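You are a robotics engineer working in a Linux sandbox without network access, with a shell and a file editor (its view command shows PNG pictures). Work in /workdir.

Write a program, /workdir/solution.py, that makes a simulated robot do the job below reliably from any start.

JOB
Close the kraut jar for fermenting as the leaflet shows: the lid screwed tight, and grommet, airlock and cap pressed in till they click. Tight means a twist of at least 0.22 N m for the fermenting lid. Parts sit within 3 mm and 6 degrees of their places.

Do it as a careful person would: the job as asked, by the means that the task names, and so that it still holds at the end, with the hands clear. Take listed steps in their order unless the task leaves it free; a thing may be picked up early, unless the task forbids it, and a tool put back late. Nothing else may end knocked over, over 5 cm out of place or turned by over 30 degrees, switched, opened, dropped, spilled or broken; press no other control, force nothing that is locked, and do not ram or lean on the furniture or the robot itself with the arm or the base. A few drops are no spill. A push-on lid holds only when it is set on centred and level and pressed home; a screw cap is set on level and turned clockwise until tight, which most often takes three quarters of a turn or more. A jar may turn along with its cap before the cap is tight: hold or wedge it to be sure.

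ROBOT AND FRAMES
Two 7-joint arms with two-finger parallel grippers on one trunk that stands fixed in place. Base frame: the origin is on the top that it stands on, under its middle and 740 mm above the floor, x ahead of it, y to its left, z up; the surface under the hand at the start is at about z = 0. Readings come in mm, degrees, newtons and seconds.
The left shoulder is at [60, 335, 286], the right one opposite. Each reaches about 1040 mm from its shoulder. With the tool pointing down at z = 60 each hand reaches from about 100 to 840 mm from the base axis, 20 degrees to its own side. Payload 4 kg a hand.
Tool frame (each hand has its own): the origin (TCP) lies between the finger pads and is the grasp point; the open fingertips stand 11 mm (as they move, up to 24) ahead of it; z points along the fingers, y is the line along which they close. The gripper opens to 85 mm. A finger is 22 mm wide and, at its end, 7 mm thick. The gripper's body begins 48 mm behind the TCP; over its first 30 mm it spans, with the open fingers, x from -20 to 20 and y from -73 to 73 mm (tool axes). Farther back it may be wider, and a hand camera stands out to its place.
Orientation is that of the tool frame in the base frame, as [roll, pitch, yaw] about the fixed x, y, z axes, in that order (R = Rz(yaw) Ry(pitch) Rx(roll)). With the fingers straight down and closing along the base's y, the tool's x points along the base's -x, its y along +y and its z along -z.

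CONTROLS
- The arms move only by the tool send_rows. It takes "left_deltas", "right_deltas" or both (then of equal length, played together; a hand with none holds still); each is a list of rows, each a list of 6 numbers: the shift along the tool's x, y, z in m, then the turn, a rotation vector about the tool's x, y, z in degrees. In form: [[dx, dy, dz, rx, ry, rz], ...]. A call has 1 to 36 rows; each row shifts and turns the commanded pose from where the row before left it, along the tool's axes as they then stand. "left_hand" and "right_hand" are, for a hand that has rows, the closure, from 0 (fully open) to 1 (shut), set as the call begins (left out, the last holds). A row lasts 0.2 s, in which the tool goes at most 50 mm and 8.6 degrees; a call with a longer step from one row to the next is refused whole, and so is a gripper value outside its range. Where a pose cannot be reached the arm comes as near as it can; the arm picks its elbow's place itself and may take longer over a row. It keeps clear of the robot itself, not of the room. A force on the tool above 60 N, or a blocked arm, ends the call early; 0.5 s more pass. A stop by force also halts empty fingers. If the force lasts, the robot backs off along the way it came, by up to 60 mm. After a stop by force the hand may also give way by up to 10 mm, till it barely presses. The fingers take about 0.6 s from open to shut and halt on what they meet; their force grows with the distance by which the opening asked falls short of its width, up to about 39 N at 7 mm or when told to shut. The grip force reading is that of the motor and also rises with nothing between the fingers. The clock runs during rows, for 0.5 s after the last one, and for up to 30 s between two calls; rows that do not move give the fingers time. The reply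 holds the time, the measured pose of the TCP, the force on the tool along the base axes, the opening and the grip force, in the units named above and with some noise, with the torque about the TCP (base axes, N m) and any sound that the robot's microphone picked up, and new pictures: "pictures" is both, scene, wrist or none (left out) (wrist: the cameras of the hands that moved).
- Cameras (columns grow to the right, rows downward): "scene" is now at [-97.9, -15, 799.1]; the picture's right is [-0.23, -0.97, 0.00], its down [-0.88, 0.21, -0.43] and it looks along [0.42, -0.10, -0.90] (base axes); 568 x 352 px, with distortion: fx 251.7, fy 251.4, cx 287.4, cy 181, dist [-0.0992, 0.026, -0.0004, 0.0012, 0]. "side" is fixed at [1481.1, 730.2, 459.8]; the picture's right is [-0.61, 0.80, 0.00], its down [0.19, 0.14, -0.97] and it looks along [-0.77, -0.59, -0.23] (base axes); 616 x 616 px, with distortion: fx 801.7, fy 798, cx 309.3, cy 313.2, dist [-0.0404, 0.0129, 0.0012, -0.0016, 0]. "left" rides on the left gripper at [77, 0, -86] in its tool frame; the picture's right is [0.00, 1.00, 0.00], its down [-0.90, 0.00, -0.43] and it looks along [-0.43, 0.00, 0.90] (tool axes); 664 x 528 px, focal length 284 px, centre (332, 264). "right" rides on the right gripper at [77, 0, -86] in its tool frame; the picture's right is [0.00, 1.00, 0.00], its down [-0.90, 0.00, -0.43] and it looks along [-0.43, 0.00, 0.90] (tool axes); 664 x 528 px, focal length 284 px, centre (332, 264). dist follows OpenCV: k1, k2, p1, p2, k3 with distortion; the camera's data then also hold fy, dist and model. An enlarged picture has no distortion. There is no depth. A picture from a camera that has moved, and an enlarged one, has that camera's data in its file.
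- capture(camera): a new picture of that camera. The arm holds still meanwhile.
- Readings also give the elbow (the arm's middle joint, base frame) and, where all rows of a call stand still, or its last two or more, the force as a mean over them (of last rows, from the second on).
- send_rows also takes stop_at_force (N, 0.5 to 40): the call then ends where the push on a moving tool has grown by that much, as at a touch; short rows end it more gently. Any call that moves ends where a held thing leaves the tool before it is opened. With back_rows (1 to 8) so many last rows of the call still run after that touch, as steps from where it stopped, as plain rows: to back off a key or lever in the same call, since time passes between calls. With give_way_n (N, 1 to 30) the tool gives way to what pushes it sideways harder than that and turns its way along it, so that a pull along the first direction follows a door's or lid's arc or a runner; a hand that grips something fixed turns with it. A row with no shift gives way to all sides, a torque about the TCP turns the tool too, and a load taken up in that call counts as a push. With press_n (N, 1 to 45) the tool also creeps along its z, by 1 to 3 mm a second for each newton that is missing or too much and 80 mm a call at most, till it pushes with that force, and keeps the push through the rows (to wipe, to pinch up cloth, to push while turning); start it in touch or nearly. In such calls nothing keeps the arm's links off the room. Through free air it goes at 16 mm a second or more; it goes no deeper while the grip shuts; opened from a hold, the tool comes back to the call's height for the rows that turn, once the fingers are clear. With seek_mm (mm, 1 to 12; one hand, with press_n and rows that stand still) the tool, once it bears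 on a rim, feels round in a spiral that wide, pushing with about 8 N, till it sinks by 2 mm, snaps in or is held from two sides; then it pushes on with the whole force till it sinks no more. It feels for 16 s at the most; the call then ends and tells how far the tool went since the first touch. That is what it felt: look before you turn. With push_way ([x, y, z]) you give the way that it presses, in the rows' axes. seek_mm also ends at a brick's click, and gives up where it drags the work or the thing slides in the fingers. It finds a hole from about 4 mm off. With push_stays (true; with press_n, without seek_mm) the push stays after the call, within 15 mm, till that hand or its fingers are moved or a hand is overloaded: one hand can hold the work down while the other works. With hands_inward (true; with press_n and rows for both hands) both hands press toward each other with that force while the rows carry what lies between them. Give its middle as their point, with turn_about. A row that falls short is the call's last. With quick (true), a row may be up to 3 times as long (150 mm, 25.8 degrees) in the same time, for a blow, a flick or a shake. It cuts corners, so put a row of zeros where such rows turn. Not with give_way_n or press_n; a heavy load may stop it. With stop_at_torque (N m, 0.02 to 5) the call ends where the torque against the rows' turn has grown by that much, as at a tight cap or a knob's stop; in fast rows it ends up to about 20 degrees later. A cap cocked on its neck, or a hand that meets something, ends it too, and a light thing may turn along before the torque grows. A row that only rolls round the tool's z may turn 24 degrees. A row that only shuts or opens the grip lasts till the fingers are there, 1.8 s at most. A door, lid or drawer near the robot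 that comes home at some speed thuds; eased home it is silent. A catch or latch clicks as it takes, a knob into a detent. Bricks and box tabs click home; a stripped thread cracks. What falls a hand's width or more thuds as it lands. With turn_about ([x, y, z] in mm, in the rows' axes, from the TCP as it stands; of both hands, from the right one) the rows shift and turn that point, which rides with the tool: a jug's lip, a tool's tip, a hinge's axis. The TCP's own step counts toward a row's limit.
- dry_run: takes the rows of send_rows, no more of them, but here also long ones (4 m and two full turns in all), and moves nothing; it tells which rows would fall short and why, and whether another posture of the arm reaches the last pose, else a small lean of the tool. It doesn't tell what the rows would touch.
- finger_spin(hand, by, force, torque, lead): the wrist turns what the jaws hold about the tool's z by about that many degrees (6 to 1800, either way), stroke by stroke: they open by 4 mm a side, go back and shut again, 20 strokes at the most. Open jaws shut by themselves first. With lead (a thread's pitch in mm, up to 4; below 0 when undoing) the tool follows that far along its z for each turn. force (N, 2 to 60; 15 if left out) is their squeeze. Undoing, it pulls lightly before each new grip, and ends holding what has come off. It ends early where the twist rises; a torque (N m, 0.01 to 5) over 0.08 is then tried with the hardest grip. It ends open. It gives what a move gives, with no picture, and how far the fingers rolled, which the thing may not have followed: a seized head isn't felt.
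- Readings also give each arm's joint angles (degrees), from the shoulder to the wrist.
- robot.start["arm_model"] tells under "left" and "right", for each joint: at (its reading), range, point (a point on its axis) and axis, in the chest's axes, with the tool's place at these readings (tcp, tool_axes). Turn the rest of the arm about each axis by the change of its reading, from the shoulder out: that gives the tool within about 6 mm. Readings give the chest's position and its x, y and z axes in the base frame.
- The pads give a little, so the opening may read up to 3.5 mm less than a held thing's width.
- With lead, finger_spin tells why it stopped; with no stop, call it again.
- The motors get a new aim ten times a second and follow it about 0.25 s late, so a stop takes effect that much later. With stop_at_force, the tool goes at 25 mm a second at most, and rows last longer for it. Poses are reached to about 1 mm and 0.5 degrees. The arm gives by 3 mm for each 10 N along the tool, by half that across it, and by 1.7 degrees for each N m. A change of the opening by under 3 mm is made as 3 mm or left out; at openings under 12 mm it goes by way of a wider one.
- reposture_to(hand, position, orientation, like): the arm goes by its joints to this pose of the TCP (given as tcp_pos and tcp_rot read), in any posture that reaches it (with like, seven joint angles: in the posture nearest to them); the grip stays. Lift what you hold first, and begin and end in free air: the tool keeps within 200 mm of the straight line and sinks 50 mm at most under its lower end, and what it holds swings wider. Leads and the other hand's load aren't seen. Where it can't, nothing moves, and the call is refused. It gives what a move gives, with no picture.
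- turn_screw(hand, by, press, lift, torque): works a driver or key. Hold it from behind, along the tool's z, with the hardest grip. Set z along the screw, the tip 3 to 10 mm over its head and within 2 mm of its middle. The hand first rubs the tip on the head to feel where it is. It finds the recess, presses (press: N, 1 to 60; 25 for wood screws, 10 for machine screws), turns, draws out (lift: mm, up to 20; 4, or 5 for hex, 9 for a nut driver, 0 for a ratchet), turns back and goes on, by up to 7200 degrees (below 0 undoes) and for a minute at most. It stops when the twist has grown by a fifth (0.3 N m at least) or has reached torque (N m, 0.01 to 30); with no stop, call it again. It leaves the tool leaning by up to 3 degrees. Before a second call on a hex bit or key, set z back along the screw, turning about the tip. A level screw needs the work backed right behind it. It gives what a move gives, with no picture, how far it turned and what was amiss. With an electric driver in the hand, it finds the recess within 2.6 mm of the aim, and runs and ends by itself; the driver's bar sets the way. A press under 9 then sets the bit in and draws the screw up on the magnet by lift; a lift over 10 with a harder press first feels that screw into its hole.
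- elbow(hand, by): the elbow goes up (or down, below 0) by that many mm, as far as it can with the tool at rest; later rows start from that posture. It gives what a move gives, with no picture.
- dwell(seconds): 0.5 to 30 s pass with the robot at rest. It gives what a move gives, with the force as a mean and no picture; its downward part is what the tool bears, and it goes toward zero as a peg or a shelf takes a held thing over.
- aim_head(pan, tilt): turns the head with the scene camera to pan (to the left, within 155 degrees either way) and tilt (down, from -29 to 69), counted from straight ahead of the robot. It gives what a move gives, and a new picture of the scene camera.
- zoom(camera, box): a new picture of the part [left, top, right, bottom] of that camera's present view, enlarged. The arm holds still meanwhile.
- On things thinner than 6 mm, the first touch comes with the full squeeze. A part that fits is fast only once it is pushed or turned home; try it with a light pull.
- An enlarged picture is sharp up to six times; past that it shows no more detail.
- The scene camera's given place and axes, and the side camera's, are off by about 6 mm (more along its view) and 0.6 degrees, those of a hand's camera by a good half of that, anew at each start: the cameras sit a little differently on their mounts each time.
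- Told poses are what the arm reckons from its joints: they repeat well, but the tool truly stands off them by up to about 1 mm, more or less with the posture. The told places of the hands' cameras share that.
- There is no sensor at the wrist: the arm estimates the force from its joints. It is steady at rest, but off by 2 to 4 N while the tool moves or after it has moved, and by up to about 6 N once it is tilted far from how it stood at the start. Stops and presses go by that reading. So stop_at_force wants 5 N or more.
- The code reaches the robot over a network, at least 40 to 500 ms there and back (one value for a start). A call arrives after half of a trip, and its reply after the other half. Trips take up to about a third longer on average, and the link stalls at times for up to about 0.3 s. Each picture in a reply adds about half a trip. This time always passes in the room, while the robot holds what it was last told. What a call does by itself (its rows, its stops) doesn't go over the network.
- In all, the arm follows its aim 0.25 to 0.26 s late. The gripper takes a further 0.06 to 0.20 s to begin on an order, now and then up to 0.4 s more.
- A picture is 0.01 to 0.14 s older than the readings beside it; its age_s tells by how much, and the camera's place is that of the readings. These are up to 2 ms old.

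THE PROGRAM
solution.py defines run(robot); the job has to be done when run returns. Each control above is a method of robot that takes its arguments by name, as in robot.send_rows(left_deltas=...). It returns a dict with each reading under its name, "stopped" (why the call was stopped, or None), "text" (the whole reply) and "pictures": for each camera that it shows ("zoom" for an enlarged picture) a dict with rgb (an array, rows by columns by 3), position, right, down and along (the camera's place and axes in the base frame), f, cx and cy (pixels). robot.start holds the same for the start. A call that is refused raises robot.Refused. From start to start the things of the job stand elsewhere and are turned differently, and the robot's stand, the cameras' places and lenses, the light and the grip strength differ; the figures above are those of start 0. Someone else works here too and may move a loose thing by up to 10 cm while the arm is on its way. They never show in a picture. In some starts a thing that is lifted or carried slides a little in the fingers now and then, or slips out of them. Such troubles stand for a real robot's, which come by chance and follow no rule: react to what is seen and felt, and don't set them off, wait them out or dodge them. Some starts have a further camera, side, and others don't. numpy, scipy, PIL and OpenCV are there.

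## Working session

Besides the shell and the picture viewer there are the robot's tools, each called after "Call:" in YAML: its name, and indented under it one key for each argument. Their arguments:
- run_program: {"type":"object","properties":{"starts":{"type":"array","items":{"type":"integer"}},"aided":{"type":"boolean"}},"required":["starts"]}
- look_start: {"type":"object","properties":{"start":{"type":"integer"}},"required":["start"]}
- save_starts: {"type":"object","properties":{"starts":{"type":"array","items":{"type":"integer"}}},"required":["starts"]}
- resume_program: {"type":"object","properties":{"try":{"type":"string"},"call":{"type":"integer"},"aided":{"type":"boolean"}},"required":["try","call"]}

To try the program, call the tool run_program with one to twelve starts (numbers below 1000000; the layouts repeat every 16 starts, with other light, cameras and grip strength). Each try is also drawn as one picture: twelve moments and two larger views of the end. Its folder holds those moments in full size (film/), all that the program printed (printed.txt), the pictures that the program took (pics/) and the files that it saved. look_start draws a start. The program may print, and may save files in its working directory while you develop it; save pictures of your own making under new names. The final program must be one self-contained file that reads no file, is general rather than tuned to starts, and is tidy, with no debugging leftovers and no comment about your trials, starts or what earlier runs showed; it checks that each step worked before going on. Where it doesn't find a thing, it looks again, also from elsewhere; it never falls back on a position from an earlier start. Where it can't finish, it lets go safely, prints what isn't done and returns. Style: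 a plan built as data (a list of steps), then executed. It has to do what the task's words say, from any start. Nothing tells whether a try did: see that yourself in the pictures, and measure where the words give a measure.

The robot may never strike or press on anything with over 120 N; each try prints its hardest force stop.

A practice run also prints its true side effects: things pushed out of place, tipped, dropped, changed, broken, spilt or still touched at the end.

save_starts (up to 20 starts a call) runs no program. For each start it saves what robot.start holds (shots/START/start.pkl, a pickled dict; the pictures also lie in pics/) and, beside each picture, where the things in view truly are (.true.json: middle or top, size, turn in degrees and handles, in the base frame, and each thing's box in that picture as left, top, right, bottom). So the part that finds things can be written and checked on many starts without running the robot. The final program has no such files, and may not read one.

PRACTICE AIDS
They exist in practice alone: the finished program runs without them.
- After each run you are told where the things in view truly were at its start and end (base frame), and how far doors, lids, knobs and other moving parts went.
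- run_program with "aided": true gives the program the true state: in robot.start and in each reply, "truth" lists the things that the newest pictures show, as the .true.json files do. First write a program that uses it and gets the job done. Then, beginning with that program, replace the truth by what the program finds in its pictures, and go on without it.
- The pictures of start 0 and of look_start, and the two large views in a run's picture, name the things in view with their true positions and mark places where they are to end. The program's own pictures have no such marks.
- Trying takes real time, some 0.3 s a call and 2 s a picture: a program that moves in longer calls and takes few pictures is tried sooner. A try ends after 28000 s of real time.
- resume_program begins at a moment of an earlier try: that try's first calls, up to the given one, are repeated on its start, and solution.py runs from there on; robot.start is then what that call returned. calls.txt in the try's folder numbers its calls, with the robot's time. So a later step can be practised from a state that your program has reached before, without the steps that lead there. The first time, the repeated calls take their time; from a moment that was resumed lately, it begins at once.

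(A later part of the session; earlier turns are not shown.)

```bash
cd /workdir/dev; cat p8_job.py
```

```text
# ----------------------------------------------------------------------------- the job

@dataclass(frozen=True)
class Step:
    """One picture of the leaflet: a part goes onto another. The heights are those of the part's underside."""

    part: Thing
    onto: Thing
    mouth: float              # the top of all that is already on the jar
    rests: float              # where the part comes to rest by itself
    home: float               # where it has to end
    fasten: Callable = None   # what brings it from the one to the other
    tips_above: float = 0.0   # the fingertips stay above this, and the part drops the rest of the way
    let_go_at: float = 0.0    # so it does from this height, where the arm would jolt the jar by landing it
    press_gap: float = 0.0    # the opening with which the fingertips press on its top
    clicks: bool = False
    seek: float = 0.0         # how widely it may feel about for its hole
    play: float = 4.0         # how far off the axis it may end
    stray: float = 4.0        # farther off than this, it is taken up and put on again


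class Job(Crew):
    """Carries out steps: each round it does whatever the state of the part calls for."""

    ROUNDS = 30
    ATTEMPTS = 4

    def __init__(self, robot):
        super().__init__(robot)
        self.last_seen, self.misses, self.dead_ends, self.attempts, self.checked, self.fast = {}, 0, 0, 0, False, False

    def carry_out(self, step):
        self.link.clicks, self.dead_ends, self.attempts, self.checked, self.fast = 0, 0, 0, False, False
        for _ in range(self.ROUNDS):
            try:
                if self.advance(step):
                    return True
            except (Setback, self.refusal) as setback:
                print(f"{step.part.name}: {setback}")
                self.withdraw(step)
        return False

    def advance(self, step):
        part, room = step.part, self.room
        if self.active.part is part:
            self.deliver(self.active, step)
        elif part not in room.where:
            self.search(part, self.last_seen.get(part, room.where[JAR].p))
        elif part not in room.stack:
            self.take(step)
        elif not self.checked:
            self.check_seat(step)
        elif self.is_home(step):
            return True
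        elif self.attempts == self.ATTEMPTS:
            raise Stuck(f"the {part.name} does not go home")
        else:
            self.attempts, self.checked = self.attempts + 1, False
            step.fasten(self, step)
        return False

    def withdraw(self, step):
        """After a setback: bring the hand back into free air, and mark where a lost part left it."""
        arm, part = self.active, step.part
        try:
            if arm.part is None and part not in self.room.where and part not in self.last_seen:
                self.last_seen[part] = arm.pose.p
                if np.linalg.norm((arm.pose.p - self.room.where[JAR].p)[:2]) < 110:
                    self.expect_on_jar(step)
            if arm.part is None and arm.way_out is not None:
                arm.open_to(max(arm.gap, part.grip.width) + 6)
            arm.back_out()
        except (Setback, self.refusal) as setback:
            print(f"{part.name}: {setback}")

    def expect_on_jar(self, step):
        self.room.where[step.part] = Pose(vec(*self.room.where[step.onto].p[:2], step.rests))
        self.room.stack.append(step.part)
        self.checked, self.fast = False, False

    # ---- taking

    @staticmethod
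    def ready_to_put(part, held, allowance=0.0):
        """Whether a part that is held like this can go onto the jar."""
        return angle_between(held.z, -UP) < (92 if part is CUP else 18) + allowance

    def lowest(self, step, held):
        """How low the part's underside is carried."""
        tips = held.local([(x, 0, tip_reach(step.part.grip.width)) for x in (-11, 11)])[:, 2].min()
        return max(step.home - 3, step.tips_above - tips, step.let_go_at)

    def way_to_jar(self, step, arm, start, held):
        lowest = self.lowest(step, held)
        goal = Pose(vec(*self.known(arm, JAR).p[:2], lowest))
        return way_to_put(self.room, arm, start, step.part, held, goal, step.mouth + 45 - lowest)

    def way_to_table(self, part, arm, start, held, tilt):
        hand_on_top = Pose(R=turn(-UP * bearing(held.R[2])))
        for drop, place in product((0, 6), free_places(self.room, arm, part)[:36:12]):
            goal = (part.shape.resting(place, tilt) @ hand_on_top).shifted(UP * drop)
            reach = way_to_put(self.room, arm, start, part, held, goal, 70)
            if reach is not None:
                return reach
        return None

    def plan_take(self, step):
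        """A grasp from which the part can go straight onto the jar, or else to a better place on the table."""
        part, room = step.part, self.room
        pose = room.where[part]
        slight, steep = ((0, 20, -20, 40, -40) if part is CUP else (0, 15, -15)), (0, 15, -15, 30, -30, 45, -45, 58, -58)
        options = [(slight, 18, None), (steep, 18, part.tilts[0]), (slight, 8, None), (steep, 8, part.tilts[0])]
        for leans, slack, tilt in options + [(steep, 12, 90)] * (90 in part.tilts):
            ways = []
            for reach in ways_to_take(room, part, pose, leans, slack):
                held = reach.tool.inverse() @ pose
                askew = 0 if tilt is None else abs(angle_between(held.z, -UP) - tilt)
                if self.ready_to_put(part, held) if tilt is None else askew < 62:
                    ways.append((reach.cost + askew, reach, held))
            for _, reach, held in sorted(ways, key=lambda way: way[0])[:8]:
                arm, start = reach.arm, reach.posture
                if room.route(arm, arm.posture, start, hand_cloud(reach.opening)) and (
                        self.way_to_jar(step, arm, start, held) if tilt is None
                        else self.way_to_table(part, arm, start, held, tilt)):
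                    return reach
        self.last_seen[part], self.dead_ends = room.where.pop(part).p, self.dead_ends + 1
        raise (Setback if self.dead_ends < 3 else Stuck)(f"there is no way to take the {part.name}")

    def take(self, step):
        part, room = step.part, self.room
        planned, reach = room.where[part], self.plan_take(step)
        arm = reach.arm
        arm.open_to(reach.opening)
        self.travel(reach)
        if self.measure(arm, part) <= 0.45:
            self.last_seen[part] = room.where.pop(part).p
            raise Setback("it is no longer where it was")
        pose = self.known(arm, part)
        change = room.where[part].carry(part.shape.middle) - planned.carry(part.shape.middle)
        if np.linalg.norm(change) > 6 or angle_between(pose.z, planned.z) > 8:
            return
        arm.way_out = pose @ planned.inverse() @ reach.hover
        arm.move(arm.way_out)
        if arm.move(pose @ planned.inverse() @ reach.tool, pace=5, stop_at_force=8):
            arm.back_out()
            self.check_neighbours(arm, part)
            raise Setback("the fingers met something on the way down")
        arm.grip(part, pose)
        del room.where[part]
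        self.misses = 0
        self.last_seen.pop(part, None)
        arm.back_out()

    def check_neighbours(self, arm, part):
        place = self.room.where[part].p
        near = [thing for thing in ON_TABLE if thing in self.room.where and thing not in self.room.stack
                and np.linalg.norm(self.room.where[thing].p - place) < 190]
        for thing in [thing for thing in near if self.measure(arm, thing) <= 0.45]:
            self.search(thing, self.room.where[thing].p)

    # ---- putting

    def on_axis(self, arm, step, height):
        """The tool pose, near the present one, that holds the part upright over its seat with its underside at a height."""
        R = turn_onto(arm.aim.R @ arm.held.z, UP) @ arm.aim.R
        seat = self.known(arm, step.onto).carry(UP * step.onto.shape.height)
        return Pose(vec(*seat[:2], height) - R @ arm.held.p, R)

    def deliver(self, arm, step):
        """Carry the held part over its seat and line it up there, till it stays put in the fingers."""
        part = step.part
        ready = self.misses < 4 and self.ready_to_put(part, arm.held, 8)
        reach = ready and self.way_to_jar(step, arm, arm.posture, arm.held)
        if not reach:
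            return self.set_down(arm)
        self.travel(reach)
        arm.way_out = reach.hover
        self.measure_in_hand(arm)
        from_above = step.onto is not JAR and reach.tool.z[2] < -0.8
        if step.onto is not JAR and self.ready_to_put(part, arm.held, 8):
            over = self.on_axis(arm, step, step.mouth + 25)
            arm.move(over.shifted(-60 * unit(over.R[:, 0] * [1, 1, 0])) if from_above else over)
            self.measure(arm, step.onto)
        for _ in range(3):
            if not self.ready_to_put(part, arm.held, 8):
                return arm.back_out()
            arm.way_out, before = self.on_axis(arm, step, step.mouth + 45), arm.held
            arm.move(self.on_axis(arm, step, step.mouth + 22))
            arm.move(self.on_axis(arm, step, step.mouth + 8), pace=5, stop_at_force=8)
            self.measure_in_hand(arm, step.onto if from_above else None)
            if np.linalg.norm(arm.held.p - before.p) < 1.5 and angle_between(arm.held.z, before.z) < 2.5:
                break
        self.insert(arm, step)

    def insert(self, arm, step):
        """Lower the held part along the axis till it rests, push it on its way, and let go."""
        def stands_high(by):
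            return touched and (arm.pose @ arm.held).p[2] > max(lowest, step.rests) + by

        lowest = self.lowest(step, arm.held)
        arm.move(self.on_axis(arm, step, step.mouth + 6), pace=2, stop_at_force=8)
        touched = arm.move(self.on_axis(arm, step, lowest), pace=2, stop_at_force=6)
        for _ in range(3):
            if step.clicks and (step.seek or self.misses > 1) and stands_high(2):
                arm.press(9, splay=0)
        if step.seek and stands_high(step.mouth - step.rests - 2.5):
            arm.press(9, splay=0, seek_mm=step.seek)
        if stands_high(4):
            self.misses += 1
            raise Setback("it stands on a rim")
        arm.let_go()
        self.expect_on_jar(step)
        arm.back_out()

    def set_down(self, arm):
        """Put the held part on a free place of the table, as near to upright as the hand can turn it."""
        part, shape = arm.part, arm.part.shape
        self.measure_in_hand(arm)
        for tilt in part.tilts:
            reach = self.way_to_table(part, arm, arm.posture, arm.held, tilt)
            if reach is not None:
                break
        else:
            raise Setback(f"there is no place for the {part.name}")
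        goal = reach.tool @ arm.held
        self.travel(reach)
        self.measure_in_hand(arm)
        R = turn_onto(reach.tool.R @ arm.held.z, goal.z) @ reach.tool.R
        tool = Pose(goal.p - R @ arm.held.p, R)
        arm.way_out = tool.shifted(UP * 70)
        arm.move(arm.way_out)
        if not arm.move(tool.shifted(UP * 12), pace=5, stop_at_force=8):
            arm.move(tool.shifted(-UP * 3), pace=2, stop_at_force=6)
        arm.let_go()
        self.learn(arm, part, shape.resting(goal.carry(shape.middle), tilt, bearing(goal.z)))
        arm.back_out()

    # ---- checking and making fast

    def misfit(self, step):
        """How far a part on the jar is off the axis, how much it leans, and how far its high side is above home."""
        pose, shape = self.room.where[step.part], step.part.shape
        aside = np.linalg.norm((pose.carry(shape.middle) - self.room.where[JAR].p)[:2])
        return aside, angle_between(pose.z, UP), pose.p[2] + shape.radius * np.hypot(*pose.z[:2]) - step.home

    def check_seat(self, step):
        """Look at a part on the jar. If it is not there or not on its way home, it has to be fetched again."""
        part = step.part
        score = self.inspect(part, (step.home, step.mouth))
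        aside, lean, high = self.misfit(step)
        self.checked = True
        if part is not self.room.stack[-1]:
            return
        if score < 0.45:
            self.room.stack.remove(part)
            self.last_seen[part] = self.room.where.pop(part).p
            raise Setback("it is not on the jar")
        if not self.is_home(step) and (step.fasten is None or aside > step.stray or lean > 14):
            self.room.stack.remove(part)
            raise Setback(f"it sits {aside:.1f} mm off the middle, {lean:.0f} degrees askew and {high:.1f} mm high")

    def is_home(self, step):
        aside, lean, high = self.misfit(step)
        loose = step.rests == step.home
        held = self.link.clicks > 0 if step.clicks else self.fast or loose
        lenience = 0.3 * self.attempts
        return held and aside < step.play + lenience and lean < 4.5 and abs(high) < (7 if loose else 2.2) + lenience

    def hover_over(self, thing, tips, gap, dislike=lambda reach: abs(reach.posture[6])):
        """Bring the hand upright over a thing; gives the pose in which its tips are at a place beside its axis."""
        arm = self.active
        place = self.known(arm, thing).p * [1, 1, 0] + tips + UP * tip_reach(gap)
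        cloud, solids = hand_cloud(gap), self.room.solids(arm, self.room.stack)
        reaches = [self.room.reach(arm, Pose(place, hand_axes(yaw)), Pose(place + UP * 45, hand_axes(yaw)), cloud, solids)
                   for yaw in YAWS]
        reach = min(filter(None, reaches), default=None,
                    key=lambda r: r.cost + 0.1 * np.abs(r.posture - arm.posture).sum() + dislike(r))
        if reach is None:
            raise Setback(f"the {arm.side} hand does not get over the jar")
        self.travel(reach)
        arm.way_out = reach.hover
        return reach.tool

    def centre(self, step):
        """Shut the fingers over the jar's axis on the top of the stem, which draws the plate and its load there."""
        arm, room = self.active, self.room
        off = (room.where[PLATE].p - room.where[JAR].p) * [1, 1, 0]
        tool = self.hover_over(JAR, UP * (step.home + 33), 12, lambda reach: 300 * abs(unit(off) @ reach.tool.R[:, 0]))
        opening = 17 + 2 * np.linalg.norm(off)
        arm.open_to(opening)
        if arm.move(tool, pace=5, stop_at_force=8):
            raise Setback("the fingers met something on the way down")
        arm.open_to(10)
        arm.open_to(opening)
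        for thing in {PLATE, WEIGHT} & set(room.stack):
            room.where[thing] = room.where[thing].shifted(-off)
        arm.back_out()

    def press_home(self, step):
        """Press on the part's top with the fingertips, harder step by step; on a leaning ring, on its high side."""
        arm, part = self.active, step.part
        top, axis = step.home + part.shape.height, self.room.where[part].z
        lopsided = part.grip.beside > 0 and angle_between(axis, UP) > 2.2
        gap, aside = (0.0, -part.grip.beside * unit(axis * [1, 1, 0])) if lopsided else (step.press_gap, 0.0)
        tool = self.hover_over(part, aside + UP * top, gap)
        arm.open_to(gap)
        if not arm.move(tool.shifted(UP * (step.rests - step.home + 8)), pace=5, stop_at_force=8):
            arm.move(tool.shifted(-UP * 2), pace=2, stop_at_force=8)
        high = np.inf
        for force in range(9, 46, 4 if step.clicks else 9):
            arm.press(force)
            was_down, high = high < 1, arm.pose.p[2] - tip_reach(arm.gap) - top
            if self.link.clicks > 0 if step.clicks else was_down:
                break
        self.room.where[part].p[2], self.fast = step.home + max(high, 0), high < 2.5 and not lopsided
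        for lighter in (0.6 * force, 6):
            arm.press(lighter)
        arm.back_out()

    def screw_tight(self, step):
        """Take the lid by its knob and turn it clockwise till the twist is well over what is asked."""
        arm, part = self.active, step.part
        knob = self.room.where[part].p[2] + part.grip.level - part.grip.bite
        tool = self.hover_over(part, UP * (knob + 1), part.grip.width)
        arm.open_to(part.grip.width + 14)
        if arm.move(tool, pace=5, stop_at_force=8):
            raise Setback("the fingers met something on the way down")
        for _ in range(3):
            reply = self.link.call("finger_spin", hand=arm.side, by=720, force=30, torque=0.45, lead=4)
            if reply["stopped"]:
                break
        arm.aim = arm.pose
        self.fast = "rose to the torque" in str(reply["stopped"])
        if self.fast:
            self.room.where[part].p[2] = step.home
        arm.way_out = arm.aim.shifted(UP * 50)
        arm.open_to(part.grip.width + 14)
        arm.back_out()

    def clear_hands(self):
        """Put down what is still held, and take both arms away from the work."""
        for arm in sorted(self.arms, key=lambda arm: arm is not self.active):
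            for action in ([self.set_down] if arm.part else []) + [self.park]:
                try:
                    action(arm)
                except (Setback, self.refusal) as setback:
                    print(setback)


SEAT_PLATE = Step(PLATE, JAR, mouth=135, rests=85, home=85, fasten=Job.centre, play=1.2, stray=12)
PLAN = [
    SEAT_PLATE,
    Step(WEIGHT, PLATE, mouth=135, rests=89, home=89, tips_above=131, play=14),
    SEAT_PLATE,  # the weight may shift the plate as it lands
    Step(SEAL, JAR, mouth=135, rests=132.5, home=126, fasten=Job.press_home, press_gap=67),
    SEAT_PLATE,  # and so may the press on the seal
    Step(LID, SEAL, mouth=138, rests=128, home=122, fasten=Job.screw_tight, let_go_at=131),
    Step(GROMMET, LID, mouth=160, rests=151, home=150, fasten=Job.press_home, tips_above=160.5, clicks=True, seek=4),
    Step(CUP, GROMMET, mouth=170, rests=151.5, home=150, fasten=Job.press_home, press_gap=25, clicks=True, seek=4),
    Step(BELL, CUP, mouth=220, rests=185, home=185, tips_above=222),
    Step(CAP, CUP, mouth=220, rests=211.5, home=210.5, fasten=Job.press_home, clicks=True),
]


def run(robot):
    job, left = Job(robot), list(PLAN)
    try:
        job.get_ready()
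        while left and job.carry_out(left[0]):
            print(f"the {left.pop(0).part.name} is in place")
    except (Setback, Stuck, robot.Refused) as trouble:
        print(trouble)
    job.clear_hands()
    print("not done: " + ", ".join(step.part.name for step in left) if left else "the jar is closed")
```

```bash
cd /workdir/dev; cat p0_head.py p5_arm.py p7_crew.py; cat probe_head.py mkprobe.py build.sh trace.py
```

```text
"""Close the kraut jar: plate, weight, seal, lid, grommet, airlock cup, bell and cap, in the leaflet's order.

Lengths are in mm, angles in degrees and forces in N. Things are found by colour and measured by fitting their
outlines to the edges in the pictures. The list PLAN near the end holds the steps that run() carries out.
"""

import heapq
from dataclasses import dataclass
from functools import cached_property
from itertools import product
from typing import Callable

import cv2
import numpy as np
from scipy.optimize import least_squares
from scipy.spatial.transform import Rotation



# ----------------------------------------------------------------------------- the arms

class Setback(Exception):
    """Something did not work out, and the step has to be taken up again."""


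class Stuck(Exception):
    """The job cannot be finished."""


class Chain:
    """The joints of one arm: where its links stand at given angles, and which angles reach a pose."""

    def __init__(self, model, chest):
        self.at, self.limits = np.array(model["at"]), np.array(model["range"])
        self.points = chest.carry(model["point"])
        self.axes = np.array([chest.R @ unit(np.array(axis)) for axis in model["axis"]])
        self.tool = chest @ Pose(model["tcp"], np.array(model["tool_axes"]).T)
        points, axes, tools = self.place(np.zeros((1, 7)))
        self.signs = np.sign([axes[0, joint, 1 if joint % 2 else 2] for joint in range(7)])
        self.upright_tool = tools[0].R
        self.shoulder = vec(*points[0, 0, :2], points[0, 1, 2])
        self.upper, self.fore, self.hand = np.diff(np.r_[points[0, 1::2, 2], tools[0].p[2]])

    def place(self, postures):
        """For each posture: a point and the axis of every joint, and the tool's pose."""
        R, shift = np.tile(np.eye(3), (len(postures), 1, 1)), np.zeros((len(postures), 3))
        points, axes = [], []
        for point, axis, change in zip(self.points, self.axes, (np.asarray(postures) - self.at).T):
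            points.append(R @ point + shift)
            axes.append(R @ axis)
            R = R @ Rotation.from_rotvec(np.outer(change, axis), degrees=True).as_matrix()
            shift = points[-1] - R @ point
        return np.stack(points, 1), np.stack(axes, 1), [Pose(*frame) @ self.tool for frame in zip(shift, R)]

    def margin(self, posture):
        return float(np.minimum(posture - self.limits[:, 0], self.limits[:, 1] - posture).min())

    def solve(self, tool, swivel=0.0, like=np.zeros(7)):
        """Elbow-up angles for a tool pose, or None; swivel turns the upper arm out of the wrist's direction."""
        wrist = tool.p - tool.z * self.hand - self.shoulder
        first = wrap(bearing(wrist) + swivel)
        out = wrist @ heading(first)
        cosine = (wrist @ wrist + self.upper ** 2 - self.fore ** 2) / (2 * self.upper * np.hypot(out, wrist[2]))
        if abs(cosine) > 1:
            return None
        second = bearing((wrist[2], out)) - np.degrees(np.arccos(cosine))
        R = turn(UP * first) @ turn((0, second, 0))
        fore = R.T @ wrist - UP * self.upper
        third, fourth = bearing(fore), angle_between(UP, fore)
        rest = (R @ turn(UP * third) @ turn((0, fourth, 0))).T @ tool.R @ self.upright_tool.T
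        fifth, sixth, seventh = bearing(rest[:, 2]), angle_between(UP, rest[:, 2]), bearing(rest[2] * [-1, 1, 0])
        postures = [wrap(vec(first, second, third, fourth, fifth + flip, sixth * side, seventh + flip)) * self.signs
                    for flip, side in ((0, 1), (180, -1))]
        return min((q for q in postures if self.margin(q) > 4), key=lambda q: np.abs(q - like).sum(), default=None)

    def swivel(self, posture):
        wrist = self.place([posture])[0][0, 5] - self.shoulder
        return wrap(posture[0] * self.signs[0] - bearing(wrist))


class Link:
    """The robot with its newest readings. clicks counts the fits heard to snap home, less those heard to pop out."""

    def __init__(self, robot):
        self.robot, self.readings, self.clicks = robot, dict(robot.start), 0

    def call(self, control, **arguments):
        reply = getattr(self.robot, control)(**arguments)
        self.readings.update(reply)
        heard = str(reply.get("heard", ""))
        self.clicks += heard.count("snap") - heard.count("pop")
        return reply


class Arm:
    """One arm with its gripper and camera. aim is the pose last commanded, way_out the pose in free air that it
    went in from, and held the pose of the part in its fingers, in the tool frame."""

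    STILL = [0.0] * 6
    GIVE = 0.6    # mm by which the aim lies deeper than the tool for each newton that it presses
    SPLAY = 0.25  # the share of a downward push that the yielding joints turn outward

    def __init__(self, link, side):
        self.link, self.side, self.mount = link, side, Mount()
        chest = Pose(link.readings["chest position"], np.array(link.readings["chest axes"]).T)
        self.chain = Chain(link.readings["arm_model"][side], chest)
        self.aim, self.way_out, self.part, self.held, self.last_view = self.pose, None, None, None, None

    def reading(self, name):
        return np.array(self.link.readings[f"{self.side}_{name}"], float)

    @property
    def pose(self):
        return Pose(self.reading("tcp_pos"), Rotation.from_euler("xyz", self.reading("tcp_rot"), degrees=True).as_matrix())

    @property
    def posture(self):
        return self.reading("joint angles")

    @property
    def gap(self):
        return float(self.reading("finger_gap"))

    def still_holds(self):
        width = self.part.grip.width
        return self.reading("grip_force") > 2 and 0.4 * width < self.gap < width + 15

    def outcome(self, reply):
        """Why a call ended early, if it did. A lost part is a setback."""
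        stopped = reply["stopped"]
        if stopped:
            self.aim = self.pose
        if self.part is not None and not self.still_holds():
            part, self.part = self.part, None
            raise Setback(f"the {part.name} left the fingers")
        return stopped

    def send(self, rows, **options):
        return self.outcome(self.link.call("send_rows", **{f"{self.side}_deltas": rows}, **options))

    def rows_to(self, target, pace):
        step = self.aim.step_to(target)
        count = int(max(1, np.ceil(np.linalg.norm(step[:3]) / pace), np.ceil(np.linalg.norm(step[3:]) / 6)))
        frames = [self.aim.nudged(step * row / count).R for row in range(count)]
        return [np.r_[R.T @ step[:3] / 1000 / count, R.T @ step[3:] / count].tolist() for R in frames]

    def move(self, target, pace=30.0, stop_at_force=None):
        """Go straight to a pose. With stop_at_force, tell whether a touch ended the way."""
        options = {"stop_at_force": stop_at_force} if stop_at_force else {}
        for _ in range(8):
            rows, rest = self.rows_to(target, pace), self.aim.step_to(target)
            self.aim = self.aim.nudged(rest * min(1, 36 / len(rows)))
            stopped = self.send(rows[:36], **options)
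            if stopped and stop_at_force and "as was asked" in stopped:
                return True
            if stopped and "left the tool" not in stopped:
                raise Setback(f"the {self.side} arm was {stopped}")
            if not stopped and len(rows) <= 36:
                if stop_at_force or np.linalg.norm(self.pose.p - target.p) < 2.5:
                    return False
                self.aim = self.pose
        raise Setback(f"the {self.side} arm does not get on")

    def swing(self, posture, tool=None):
        """Go straight in the joints to a posture in free air, and tell whether the robot allowed it.
        Short hops keep it from taking ways of its own."""
        for stride in (35 if self.part else 60, 12):
            change = np.abs(posture - self.posture) * np.r_[np.ones(6), 0.7 if self.part else 0.2]
            hops = np.linspace(self.posture, posture, 2 + int(change.max() / stride))[1:]
            tools = self.chain.place(hops)[2]
            try:
                for hop, pose in zip(hops, tools[:-1] + [tool or tools[-1]]):
                    reply = self.link.call("reposture_to", hand=self.side, position=pose.p.tolist(),
                                           orientation=roll_pitch_yaw(pose.R), like=hop.tolist())
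                    self.aim = pose
                    stopped = self.outcome(reply)
                    if stopped and "left the tool" not in stopped:
                        raise Setback(f"the {self.side} arm was {stopped}")
                return True
            except self.link.robot.Refused:
                continue
        return False

    def open_to(self, gap):
        self.send([self.STILL], **{f"{self.side}_hand": float(np.clip(1 - gap / 85, 0, 1))})

    def grip(self, part, pose):
        """Shut the fingers on a part that rests at a pose; they draw it to their middle."""
        grip = part.grip
        self.open_to(0)
        if not grip.width - grip.squashes - 4.5 < self.gap < grip.width + 3:
            raise Setback(f"the fingers shut to {self.gap:.0f} mm and not on the {part.name}")
        held = self.pose.inverse() @ pose
        aside = held.carry(UP * grip.level)[1]
        self.part, self.held = part, held.shifted(vec(0, np.sign(aside) * grip.beside - aside, 0))

    def let_go(self):
        part, self.part = self.part, None
        self.open_to(max(self.gap, part.grip.width) + 10)

    def back_out(self):
        if self.way_out is not None:
            way_out, self.way_out = self.way_out, None
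            self.move(way_out)

    def press(self, force, splay=SPLAY, **options):
        """Push down with a force, which stays on until the next move. Aiming inward keeps side loads off the work."""
        way = unit(splay * unit((self.chain.shoulder - self.pose.p) * [1, 1, 0]) - UP)
        self.send([self.STILL] * 5, press_n=force, push_way=(way @ self.aim.R).tolist(), **options)
        self.aim = Pose(self.pose.p + way * self.GIVE * force, self.aim.R)

    def look(self):
        picture = self.link.call("capture", camera=self.side)["pictures"][self.side]
        self.last_view = View(picture, self.mount, self.pose, self.gap)
        return self.last_view

    def look_closely(self, point, radius):
        """An enlarged picture of what lies within a radius of a point."""
        wide, camera = self.last_view, self.pose @ self.last_view.tool.inverse() @ self.last_view.camera
        half = np.minimum(max(45, radius * wide.f / camera.local(point)[2]) / wide.size[1], 0.5) * wide.size
        middle = np.clip(wide.project(point, camera), half, wide.size - half)
        box = np.r_[middle - half, middle + half].round().astype(int).tolist()
        return View(self.link.call("zoom", camera=self.side, box=box)["pictures"]["zoom"], self.mount, self.pose, self.gap)


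# ----------------------------------------------------------------------------- getting about and looking

class Crew:
    """Both arms in their room: how they get about, and how they find and measure things."""

    def __init__(self, robot):
        self.link, self.refusal, self.head = Link(robot), robot.Refused, Mount()
        self.arms = [Arm(self.link, side) for side in ("right", "left")]
        self.room, self.active = Room(self.arms), self.arms[0]
        self.offsets = {arm: np.zeros(3) for arm in self.arms}

    def follow_route(self, arm, posture, tool=None):
        barred = []
        while len(barred) < 4:
            trip = (arm, arm.posture, posture, hand_cloud(arm.gap, arm.part, arm.held), [arm.part], barred)
            way = self.room.route(*trip) or self.room.route(*trip, margin=12)
            if way is None:
                break
            for node in way:
                if not arm.swing(node, tool if node is posture else None):
                    barred.append((arm.posture, node))
                    break
            else:
                return
        raise Setback(f"the {arm.side} arm has no clear way")

    def park(self, arm):
        if np.abs(arm.posture - self.room.parking(arm)).max() > 5:
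            arm.back_out()
            self.follow_route(arm, self.room.parking(arm))

    def travel(self, reach):
        """Bring an arm to a hover pose. Only one arm is out at a time."""
        if reach.arm is not self.active:
            self.park(self.active)
        self.active = reach.arm
        self.follow_route(reach.arm, reach.posture, reach.hover)

    def lookout(self, arm, place, yaw):
        tool = Pose(place, hand_axes(yaw))
        return self.room.reach(arm, tool, tool, hand_cloud(85), self.room.solids(arm), least=20)

    def tour(self, place, count, arms=None, target=None):
        """Take an arm to up to count lookouts over a place, each turned well away from the others
        and with a free sight of the target, if there is one."""
        inward = unit((self.room.where[JAR].p - place) * [1, 1, 0])
        for shift in (0 * UP, UP * 60, inward * 80 + UP * 40, inward * 160 + UP * 80, inward * 260 + UP * 100):
            left = [reach for arm in arms or self.arms for yaw in YAWS[::2] if (reach := self.lookout(arm, place + shift, yaw))]
            left = [reach for reach in left if target is None or reach.sight(target, self.room.solids(reach.arm)) > 3]
            if left:
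                break
        while left and count:
            reach = min(left, key=lambda r: r.cost + 0.1 * np.abs(r.posture - r.arm.posture).sum())
            left.remove(reach)
            if self.room.route(reach.arm, reach.arm.posture, reach.posture, hand_cloud(85)):
                self.travel(reach)
                yield reach.arm
                left = [r for r in left if r.arm is reach.arm and angle_between(r.tool.R[:, 0], reach.tool.R[:, 0]) > 85]
                count -= 1

    def look_from_head(self, pan):
        return View(self.link.call("aim_head", pan=pan, tilt=58)["pictures"]["scene"], self.head)

    def round_the_jar(self, arm, height, turns):
        """Take an arm over the jar, with its camera at these turns from the arm's own direction."""
        jar = self.room.where[JAR].p
        for extra in turns:
            for change in (0, 25, -25):
                reach = self.lookout(arm, jar + UP * height, bearing(jar - arm.chain.shoulder) + extra + change)
                if reach is not None and self.room.route(arm, arm.posture, reach.posture, hand_cloud(85)):
                    self.travel(reach)
                    yield
                    break

    def unfold(self, arm):
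        """Swing the elbow to the inside, clear of what is beside the robot, with the hand kept low on the way."""
        goal = self.room.aloft(arm, 470, 20)
        highest = max(tool.p[2] for tool in arm.chain.place([arm.posture, goal])[2])
        for posture in np.linspace(arm.posture, goal, 2 + int(np.abs(goal - arm.posture)[:6].max() / 30))[1:]:
            while arm.chain.place([posture])[2][0].p[2] > highest + 1:
                posture += vec(0, 0, 0, 1, 0, -1, 0) * np.sign(posture)
< truncated lines 307-318 >
...""
        room = self.room
        for arm in sorted(self.arms, key=lambda arm: arm is not self.active):
            self.unfold(arm)
            room.marks.append(arm.pose.p[:2])
            arm.swing(room.parking(arm))
            arm.look()
        overviews, wide, close = [], [], {arm: [] for arm in self.arms}
        for pan in (0, -40, 40):
            overviews.append(self.look_from_head(pan))
            jar = jar_place(overviews[-1:])
            if jar is not None:
                break
        else:
            jar = jar_place([arm.last_view for arm in self.arms])
        if jar is None:
            raise Stuck("the jar is not to be seen")
        room.note(JAR, Pose(jar))
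        for arm in self.arms:
            wide += [arm.look() for _ in self.round_the_jar(arm, 380, (-135, -45, 45, 135))]
        room.note(JAR, Pose(jar_place(wide + overviews)))
        leaflet = find_leaflet(overviews + wide, room.where[JAR].p)
        leaflet = leaflet or find_leaflet([self.look_from_head(pan) for pan in (-40, 40)] + wide, room.where[JAR].p)
        if leaflet is not None:
            room.note(LEAFLET, leaflet)
        for arm in self.arms[::-1]:
            for _ in self.round_the_jar(arm, 220, (135, 15, -105) if arm is self.arms[1] else (-105, 15, 135)):
                wide.append(arm.look())
                close[arm].append(arm.look_closely(room.where[JAR].p + UP * 100, 80))
        self.take_stock(wide, close)

    def take_stock(self, wide, close):
        room, groups = self.room, {}
        for thing in ON_TABLE:
            found = [s for view in wide for s in sightings(view, thing, thing.tilts[:1], self.accounted(view, thing))]
            group = agreed(found, thing.shape)
            if len(group) >= 3:
                groups[thing] = group
                room.where[thing] = max(group, key=lambda s: s.score).pose
        jars = {}
        for arm in self.arms:
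            calibrate(arm.mount, [(thing.shape, group) for thing, group in groups.items() if thing.tilts[0] == 0])
            jars[arm] = fit_jar(close[arm], room.where[JAR].p)
        room.note(JAR, Pose(np.mean([jar.p for jar in jars.values()], 0), jars[self.arms[0]].R))
        self.offsets = {arm: jar.p - room.where[JAR].p for arm, jar in jars.items()}
        for thing, group in groups.items():
            room.note(thing, best_fit(thing, group)[1])

    def accounted(self, view, thing):
        """The mask of what other things, whose places are known, cover in a picture."""
        mask = np.zeros(view.rgb.shape[:2], np.uint8)
        for other, pose in self.room.where.items():
            if other is not thing:
                mask |= cv2.dilate(view.cover(other.shape, pose).astype(np.uint8), np.ones((5, 5) if other is LEAFLET else (1, 1)))
        return mask > 0

    def search(self, thing, near):
        """Look for a thing on the table from one lookout after another, the nearest first."""
        room = self.room
        room.where.pop(thing, None)
        self.active.open_to(85)
        grid = np.mgrid[150:800:210, -330:331:220, 0:1].reshape(3, -1).T.astype(float)
        grid = grid[room.beyond_known(grid) < 120]
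        for place in [near * [1, 1, 0], *sorted(grid, key=lambda place: np.linalg.norm(place - near))]:
            views = [arm.look() for arm in self.tour(place + UP * 290, 3)]
            found = [s for view in views for s in sightings(view, thing, thing.tilts, self.accounted(view, thing))]
            for _ in range(2):
                group = agreed(found, thing.shape)
                if group:
                    middle = group[0].pose.carry(thing.shape.middle)
                    if self.make_sure(thing, middle, group):
                        return
                    found = [s for s in found if np.linalg.norm(s.pose.carry(thing.shape.middle) - middle) > 22]
        raise Stuck(f"the {thing.name} is not to be found")

    def make_sure(self, thing, middle, hints):
        """Look at a hinted place from close by and from several sides, and note the thing if it rests there."""
        views = [arm.look_closely(middle, thing.shape.radius + 40) for arm in self.tour(middle + UP * 130, 3, target=middle)]
        found = [s for view in views
                 for s in sightings(view, thing, thing.tilts, self.accounted(view, thing), near=middle, within=40)]
        found = found or [Sighting(view, hint.pose, hint.score) for view in views for hint in hints]
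        if found:
            score, pose = best_fit(thing, found)
            if score > 0.55:
                self.room.note(thing, pose)
        return thing in self.room.where

    def known(self, arm, thing):
        """A thing's pose as this arm reckons it."""
        return self.room.where[thing].shifted(self.offsets[arm])

    def learn(self, arm, thing, pose):
        self.room.where[thing] = pose.shifted(-self.offsets[arm])

    def screens(self, arm, thing):
        """The things that may hide parts of a thing from this arm's camera."""
        place = self.room.where[thing].p
        near = [other for other, pose in self.room.where.items()
                if other not in (thing, LEAFLET, arm.part) and np.linalg.norm((pose.p - place)[:2]) < 130]
        in_hand = [(arm.part.shape, arm.pose @ arm.held)] if arm.part else []
        return [(other.shape, self.known(arm, other)) for other in near] + in_hand

    def measure(self, arm, thing):
        """Measure a thing anew from where the arm stands; tell how well the picture bears it out."""
        shape, pose, screens = thing.shape, self.known(arm, thing), self.screens(arm, thing)
        view = arm.look_closely(pose.carry(shape.middle), max(shape.radius, shape.height / 2) + 22)
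        if pose.p[2] > 60:
            fit = fit_raised([view], shape, pose, screens, play=0.3)
            score, sight = match(view, thing, fit, screens), unit(fit.p - view.camera.p) * [1, 1, 0]
            fit = fit.shifted(0.7 * (sight @ sight) * ((pose.p - fit.p) @ sight) * sight)  # a flat view tells little of depth
        else:
            score, fit = best_rest([view], thing, [pose], 8, screens)
        if score > 0.45:
            self.learn(arm, thing, fit)
        return score

    def measure_in_hand(self, arm, seat=None):
        """Measure the held part anew. A seat under it is fitted to the same picture, so that both share its errors."""
        shape = arm.part.shape
        view = arm.look_closely((arm.pose @ arm.held).carry(shape.middle), max(shape.radius, shape.height / 2) + 18)
        score, held = fit_in_hand(view, arm.part, arm.held)
        if score > 0.55:
            arm.held = held
        if seat is not None:
            screens = self.screens(arm, seat)
            fit = fit_raised([view], seat.shape, self.known(arm, seat), screens, play=0.02, reach=3)
            if edge_support(view, seat.shape, fit, screens) > 0.72:
                self.learn(arm, seat, fit)
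        return score

    def inspect(self, part, ledges):
        """Measure a part on the jar from two sides; tell how well the pictures bear it out. If it is not
        where it was put, it may stand aside on one of the ledges (heights)."""
        arm, shape = self.active, part.shape
        pose, screens = self.known(arm, part), self.screens(arm, part)
        arm.open_to(85)
        top = max(135, pose.p[2] + shape.height)
        views = [arm.look_closely(pose.carry(shape.middle), max(shape.radius, shape.height / 2) + 22)
                 for _ in self.tour(vec(*pose.p[:2], top + 60), 2, [arm])]
        if not views:
            raise Setback(f"the {arm.side} hand does not get over the jar")
        fits, shaded = [], part is not self.room.stack[-1]
        for start, reach in [(pose, 5)] + [(Pose(vec(*pose.p[:2], z)), reach) for z in ledges for reach in (10, 28)]:
            fit = fit_raised(views, shape, start, screens, reach=reach)
            fits.append((np.mean([edge_support(view, shape, fit, screens) if shaded else match(view, part, fit, screens)
                                  for view in views]), fit))
            if fits[-1][0] > 0.68:
                break
        score, pose = max(fits, key=lambda fit: fit[0])
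        if score > 0.45:
            self.learn(arm, part, pose)
        return score
import numpy as np
from scipy.spatial.transform import Rotation as Ro
np.set_printoptions(precision=1,suppress=True,linewidth=200)
class P:
    def __init__(s,robot,h,p,rot):
        s.r,s.h=robot,h; s.aim=np.array(p,float); s.R=Ro.from_euler('xyz',rot,degrees=True).as_matrix(); s.last=None
    def go(s,p,pace=10,**k):
        p=np.array(p,float); d=p-s.aim; n=int(max(1,np.ceil(np.linalg.norm(d)/pace)))
        r=s.r.send_rows(**{s.h+'_deltas':[list(s.R.T@d/1000/n)+[0,0,0]]*n},**k)
        s.pos=np.array(r[s.h+'_tcp_pos']); s.aim=s.pos.copy() if r['stopped'] else p; s.reply=r
        return r
    def hand(s,gap,**k): s.reply=s.r.send_rows(**{s.h+'_deltas':[[0]*6],s.h+'_hand':1-gap/85},**k); s.pos=np.array(s.reply[s.h+'_tcp_pos'])
    def roll(s,deg):
        s.r.send_rows(**{s.h+'_deltas':[[0,0,0,0,0,deg/2]]*2}); s.R=s.R@Ro.from_euler('z',deg,degrees=True).as_matrix()
    def see(s,label,extra=('lid',)):
        r=s.reply if s.reply.get('pictures') else s.r.capture(camera='scene')
        t={x['name'].split()[-1]:x for x in r['truth']}
        off=(np.array(t['plate']['centre'])-t['jar']['centre'])[:2]; d=off-(off if s.last is None else s.last); s.last=off
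        print(label,'kick',d,'at',off,*[t[e]['centre'][2] for e in extra+('jar',) if e in t],s.pos,s.reply.get('heard') or '')
"""mkprobe.py RUN a b marks... : solution.py that repeats calls a+1..b (no pictures) and prints the truth after the marked calls"""
import sys,pickle,glob
L=pickle.load(open(glob.glob('/workdir/runs/%s*'%sys.argv[1])[0]+'/rec.pkl','rb'))
a,b=int(sys.argv[2]),int(sys.argv[3]); marks=list(map(int,sys.argv[4:]))
calls=[(i,L[i][0],L[i][1]) for i in range(a+1,b+1) if not isinstance(L[i][2],str)]
open('/workdir/solution.py','w').write('''
CALLS=%r
MARKS=%r
def show(robot,i,h):
    r=robot.capture(camera='scene'); t={x['name'].split()[-1]:x for x in r['truth']}
    r=robot.capture(camera=h); t.update({x['name'].split()[-1]:x for x in r['truth']})
    print(i,*['%%s %%s y%%s t%%s'%%(n,t[n]['centre'],t[n]['yaw'],t[n]['tilt']) for n in('plate','weight','jar','lid') if n in t])
def run(robot):
    h='right'
    show(robot,'start',h)
    for i,n,k in CALLS:
        h=k.get('hand') or k.get('camera') or ('left' if 'left_deltas' in k else 'right')
        if n not in('zoom','capture'): r=getattr(robot,n)(**k)
        if i in MARKS: show(robot,i,h)
'''%(calls,marks))
#!/bin/sh
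# usage: build.sh [dev]
cd /workdir/dev
cat p0_head.py p1_geom.py p2_shapes.py p2b_parts.py p3_view.py p4_find.py p5_arm.py p6_room.py p7_crew.py p8_job.py > /workdir/solution.py
[ "$1" = dev ] && cat trace.py >> /workdir/solution.py
python -m py_compile /workdir/solution.py && wc -l /workdir/solution.py


# ===== DEV TRACE =====
import pickle as _pk, time as _tm, traceback as _tb
np.set_printoptions(precision=1, suppress=True, linewidth=200)
_run = run; _CAP = 650; _PICS = 45
import builtins as _b
_TXT = []
def print(*a, **k):
    _TXT.append(' '.join(map(str, a)))
    if not _TXT[-1].startswith('  ') and 'is in place' not in _TXT[-1] or _ECHO: _b.print(*a, **k)
_ECHO = False
class _Rec:
    def __init__(s, robot):
        s.r, s.Refused, s.start, s.log, s.t = robot, robot.Refused, robot.start, [], 0
        s.log.append(('start', {}, s.pack(robot.start)))
    def pack(s, r):
        r = dict(r)
        r['pictures'] = {k: dict(p, rgb=None) for k, p in (r.get('pictures') or {}).items()}
        return r
    def __getattr__(s, name):
        def f(**k):
            if len(s.log) > _CAP or (name == 'capture' and sum(l[0] == 'capture' for l in s.log) > _PICS): raise RuntimeError('dev cap')
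            try: r = getattr(s.r, name)(**k)
            except s.Refused as e:
                s.log.append((name, k, str(e))); print('   REFUSED', name, e); raise
            s.log.append((name, k, s.pack(r))); s.t = r.get('t', s.t)
            h = k.get('hand') or ('left' if 'left_deltas' in k else 'right')
            if r.get('stopped') or r.get('heard') or 'press_n' in k or name == 'finger_spin':
                print('     #%d %s %s%s' % (len(s.log) - 1, name, 'press %s ' % k['press_n'] if 'press_n' in k else '', r[h + '_tcp_pos']), 'F', r[h + '_wrist_force'], 'gap', r[h + '_finger_gap'], r.get('heard') or '', r.get('fingers rolled') or '', str(r.get('stopped') or '')[:90])
            return r
        return f
_R = [None]
def _pp(p): return '%s tilt %.1f' % (p.p, angle_between(p.z, UP))
def _wrap(cls, name, after):
    f = getattr(cls, name)
    def g(self, *a, **k):
        r = f(self, *a, **k); after(self, r, *a, **k); return r
    setattr(cls, name, g)
def _say(*a): print('  #%d t%.0f' % (len(_R[0].log) - 1, _R[0].t), *a)
def _stock(s, r, *a):
    for th, p in s.room.where.items(): _say('stock', th.name, p.carry(th.shape.middle), round(bearing(p.z if abs(p.z[2]) < .9 else p.R[:, 0])))
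    _say('offsets', [(a.side, s.offsets[a], a.mount.error) for a in s.arms])
_wrap(Crew, 'take_stock', _stock)
_m = Crew.measure
def _measure(s, arm, th):
    old = s.known(arm, th); r = _m(s, arm, th); _say('measure', arm.side, th.name, '%.2f' % r, _pp(s.known(arm, th)), 'change', s.known(arm, th).p - old.p); return r
Crew.measure = _measure
_h = Crew.measure_in_hand
def _hand(s, arm, seat=None):
    old = arm.held; was = seat and s.known(arm, seat).p; r = _h(s, arm, seat); _say('in hand', arm.part.name, '%.2f' % r, 'slid', arm.held.p - old.p, 'tipped', old.step_to(arm.held)[3:], 'gap', arm.gap, *(('seat', s.known(arm, seat).p - was) if seat else ())); return r
Crew.measure_in_hand = _hand
_wrap(Crew, 'inspect', lambda s, r, part, *a: _say('inspect', part.name, '%.2f' % r, _pp(s.known(s.active, part)), 'from jar', (s.room.where[part].p - s.room.where[JAR].p)[:2]))
_wrap(Crew, 'make_sure', lambda s, r, th, m, g: _say('make sure', th.name, m, r and _pp(s.room.where[th])))
_wrap(Job, 'plan_take', lambda s, r, st: _say('plan', st.part.name, r.arm.side, 'cost %.0f lean %.0f open %.0f' % (r.cost, angle_between(r.tool.z, -UP), r.opening), r.posture.round()))
_wrap(Job, 'set_down', lambda s, r, arm: _say('set down'))
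_wrap(Arm, 'grip', lambda s, r, part, pose: _say('grip', part.name, s.gap, s.reading('grip_force'), s.pose.p, s.held.p))
def run(robot):
    global _ECHO; _ECHO = type(robot).__name__ == 'Fake'
    rec = _R[0] = _Rec(robot); t0 = _tm.process_time()
    try: _run(rec)
    except Exception: _tb.print_exc(file=__import__('sys').stdout)
    finally:
        if type(robot).__name__ != 'Fake': _pk.dump(rec.log, open('rec.pkl', 'wb')); open('trace.txt', 'w').write('\n'.join(_TXT))
        print('calls', len(rec.log), 'robot t', rec.t, 'cpu %.0f' % (_tm.process_time() - t0), 'heard', [(i, l[2]['heard']) for i, l in enumerate(rec.log) if isinstance(l[2], dict) and l[2].get('heard')])
```

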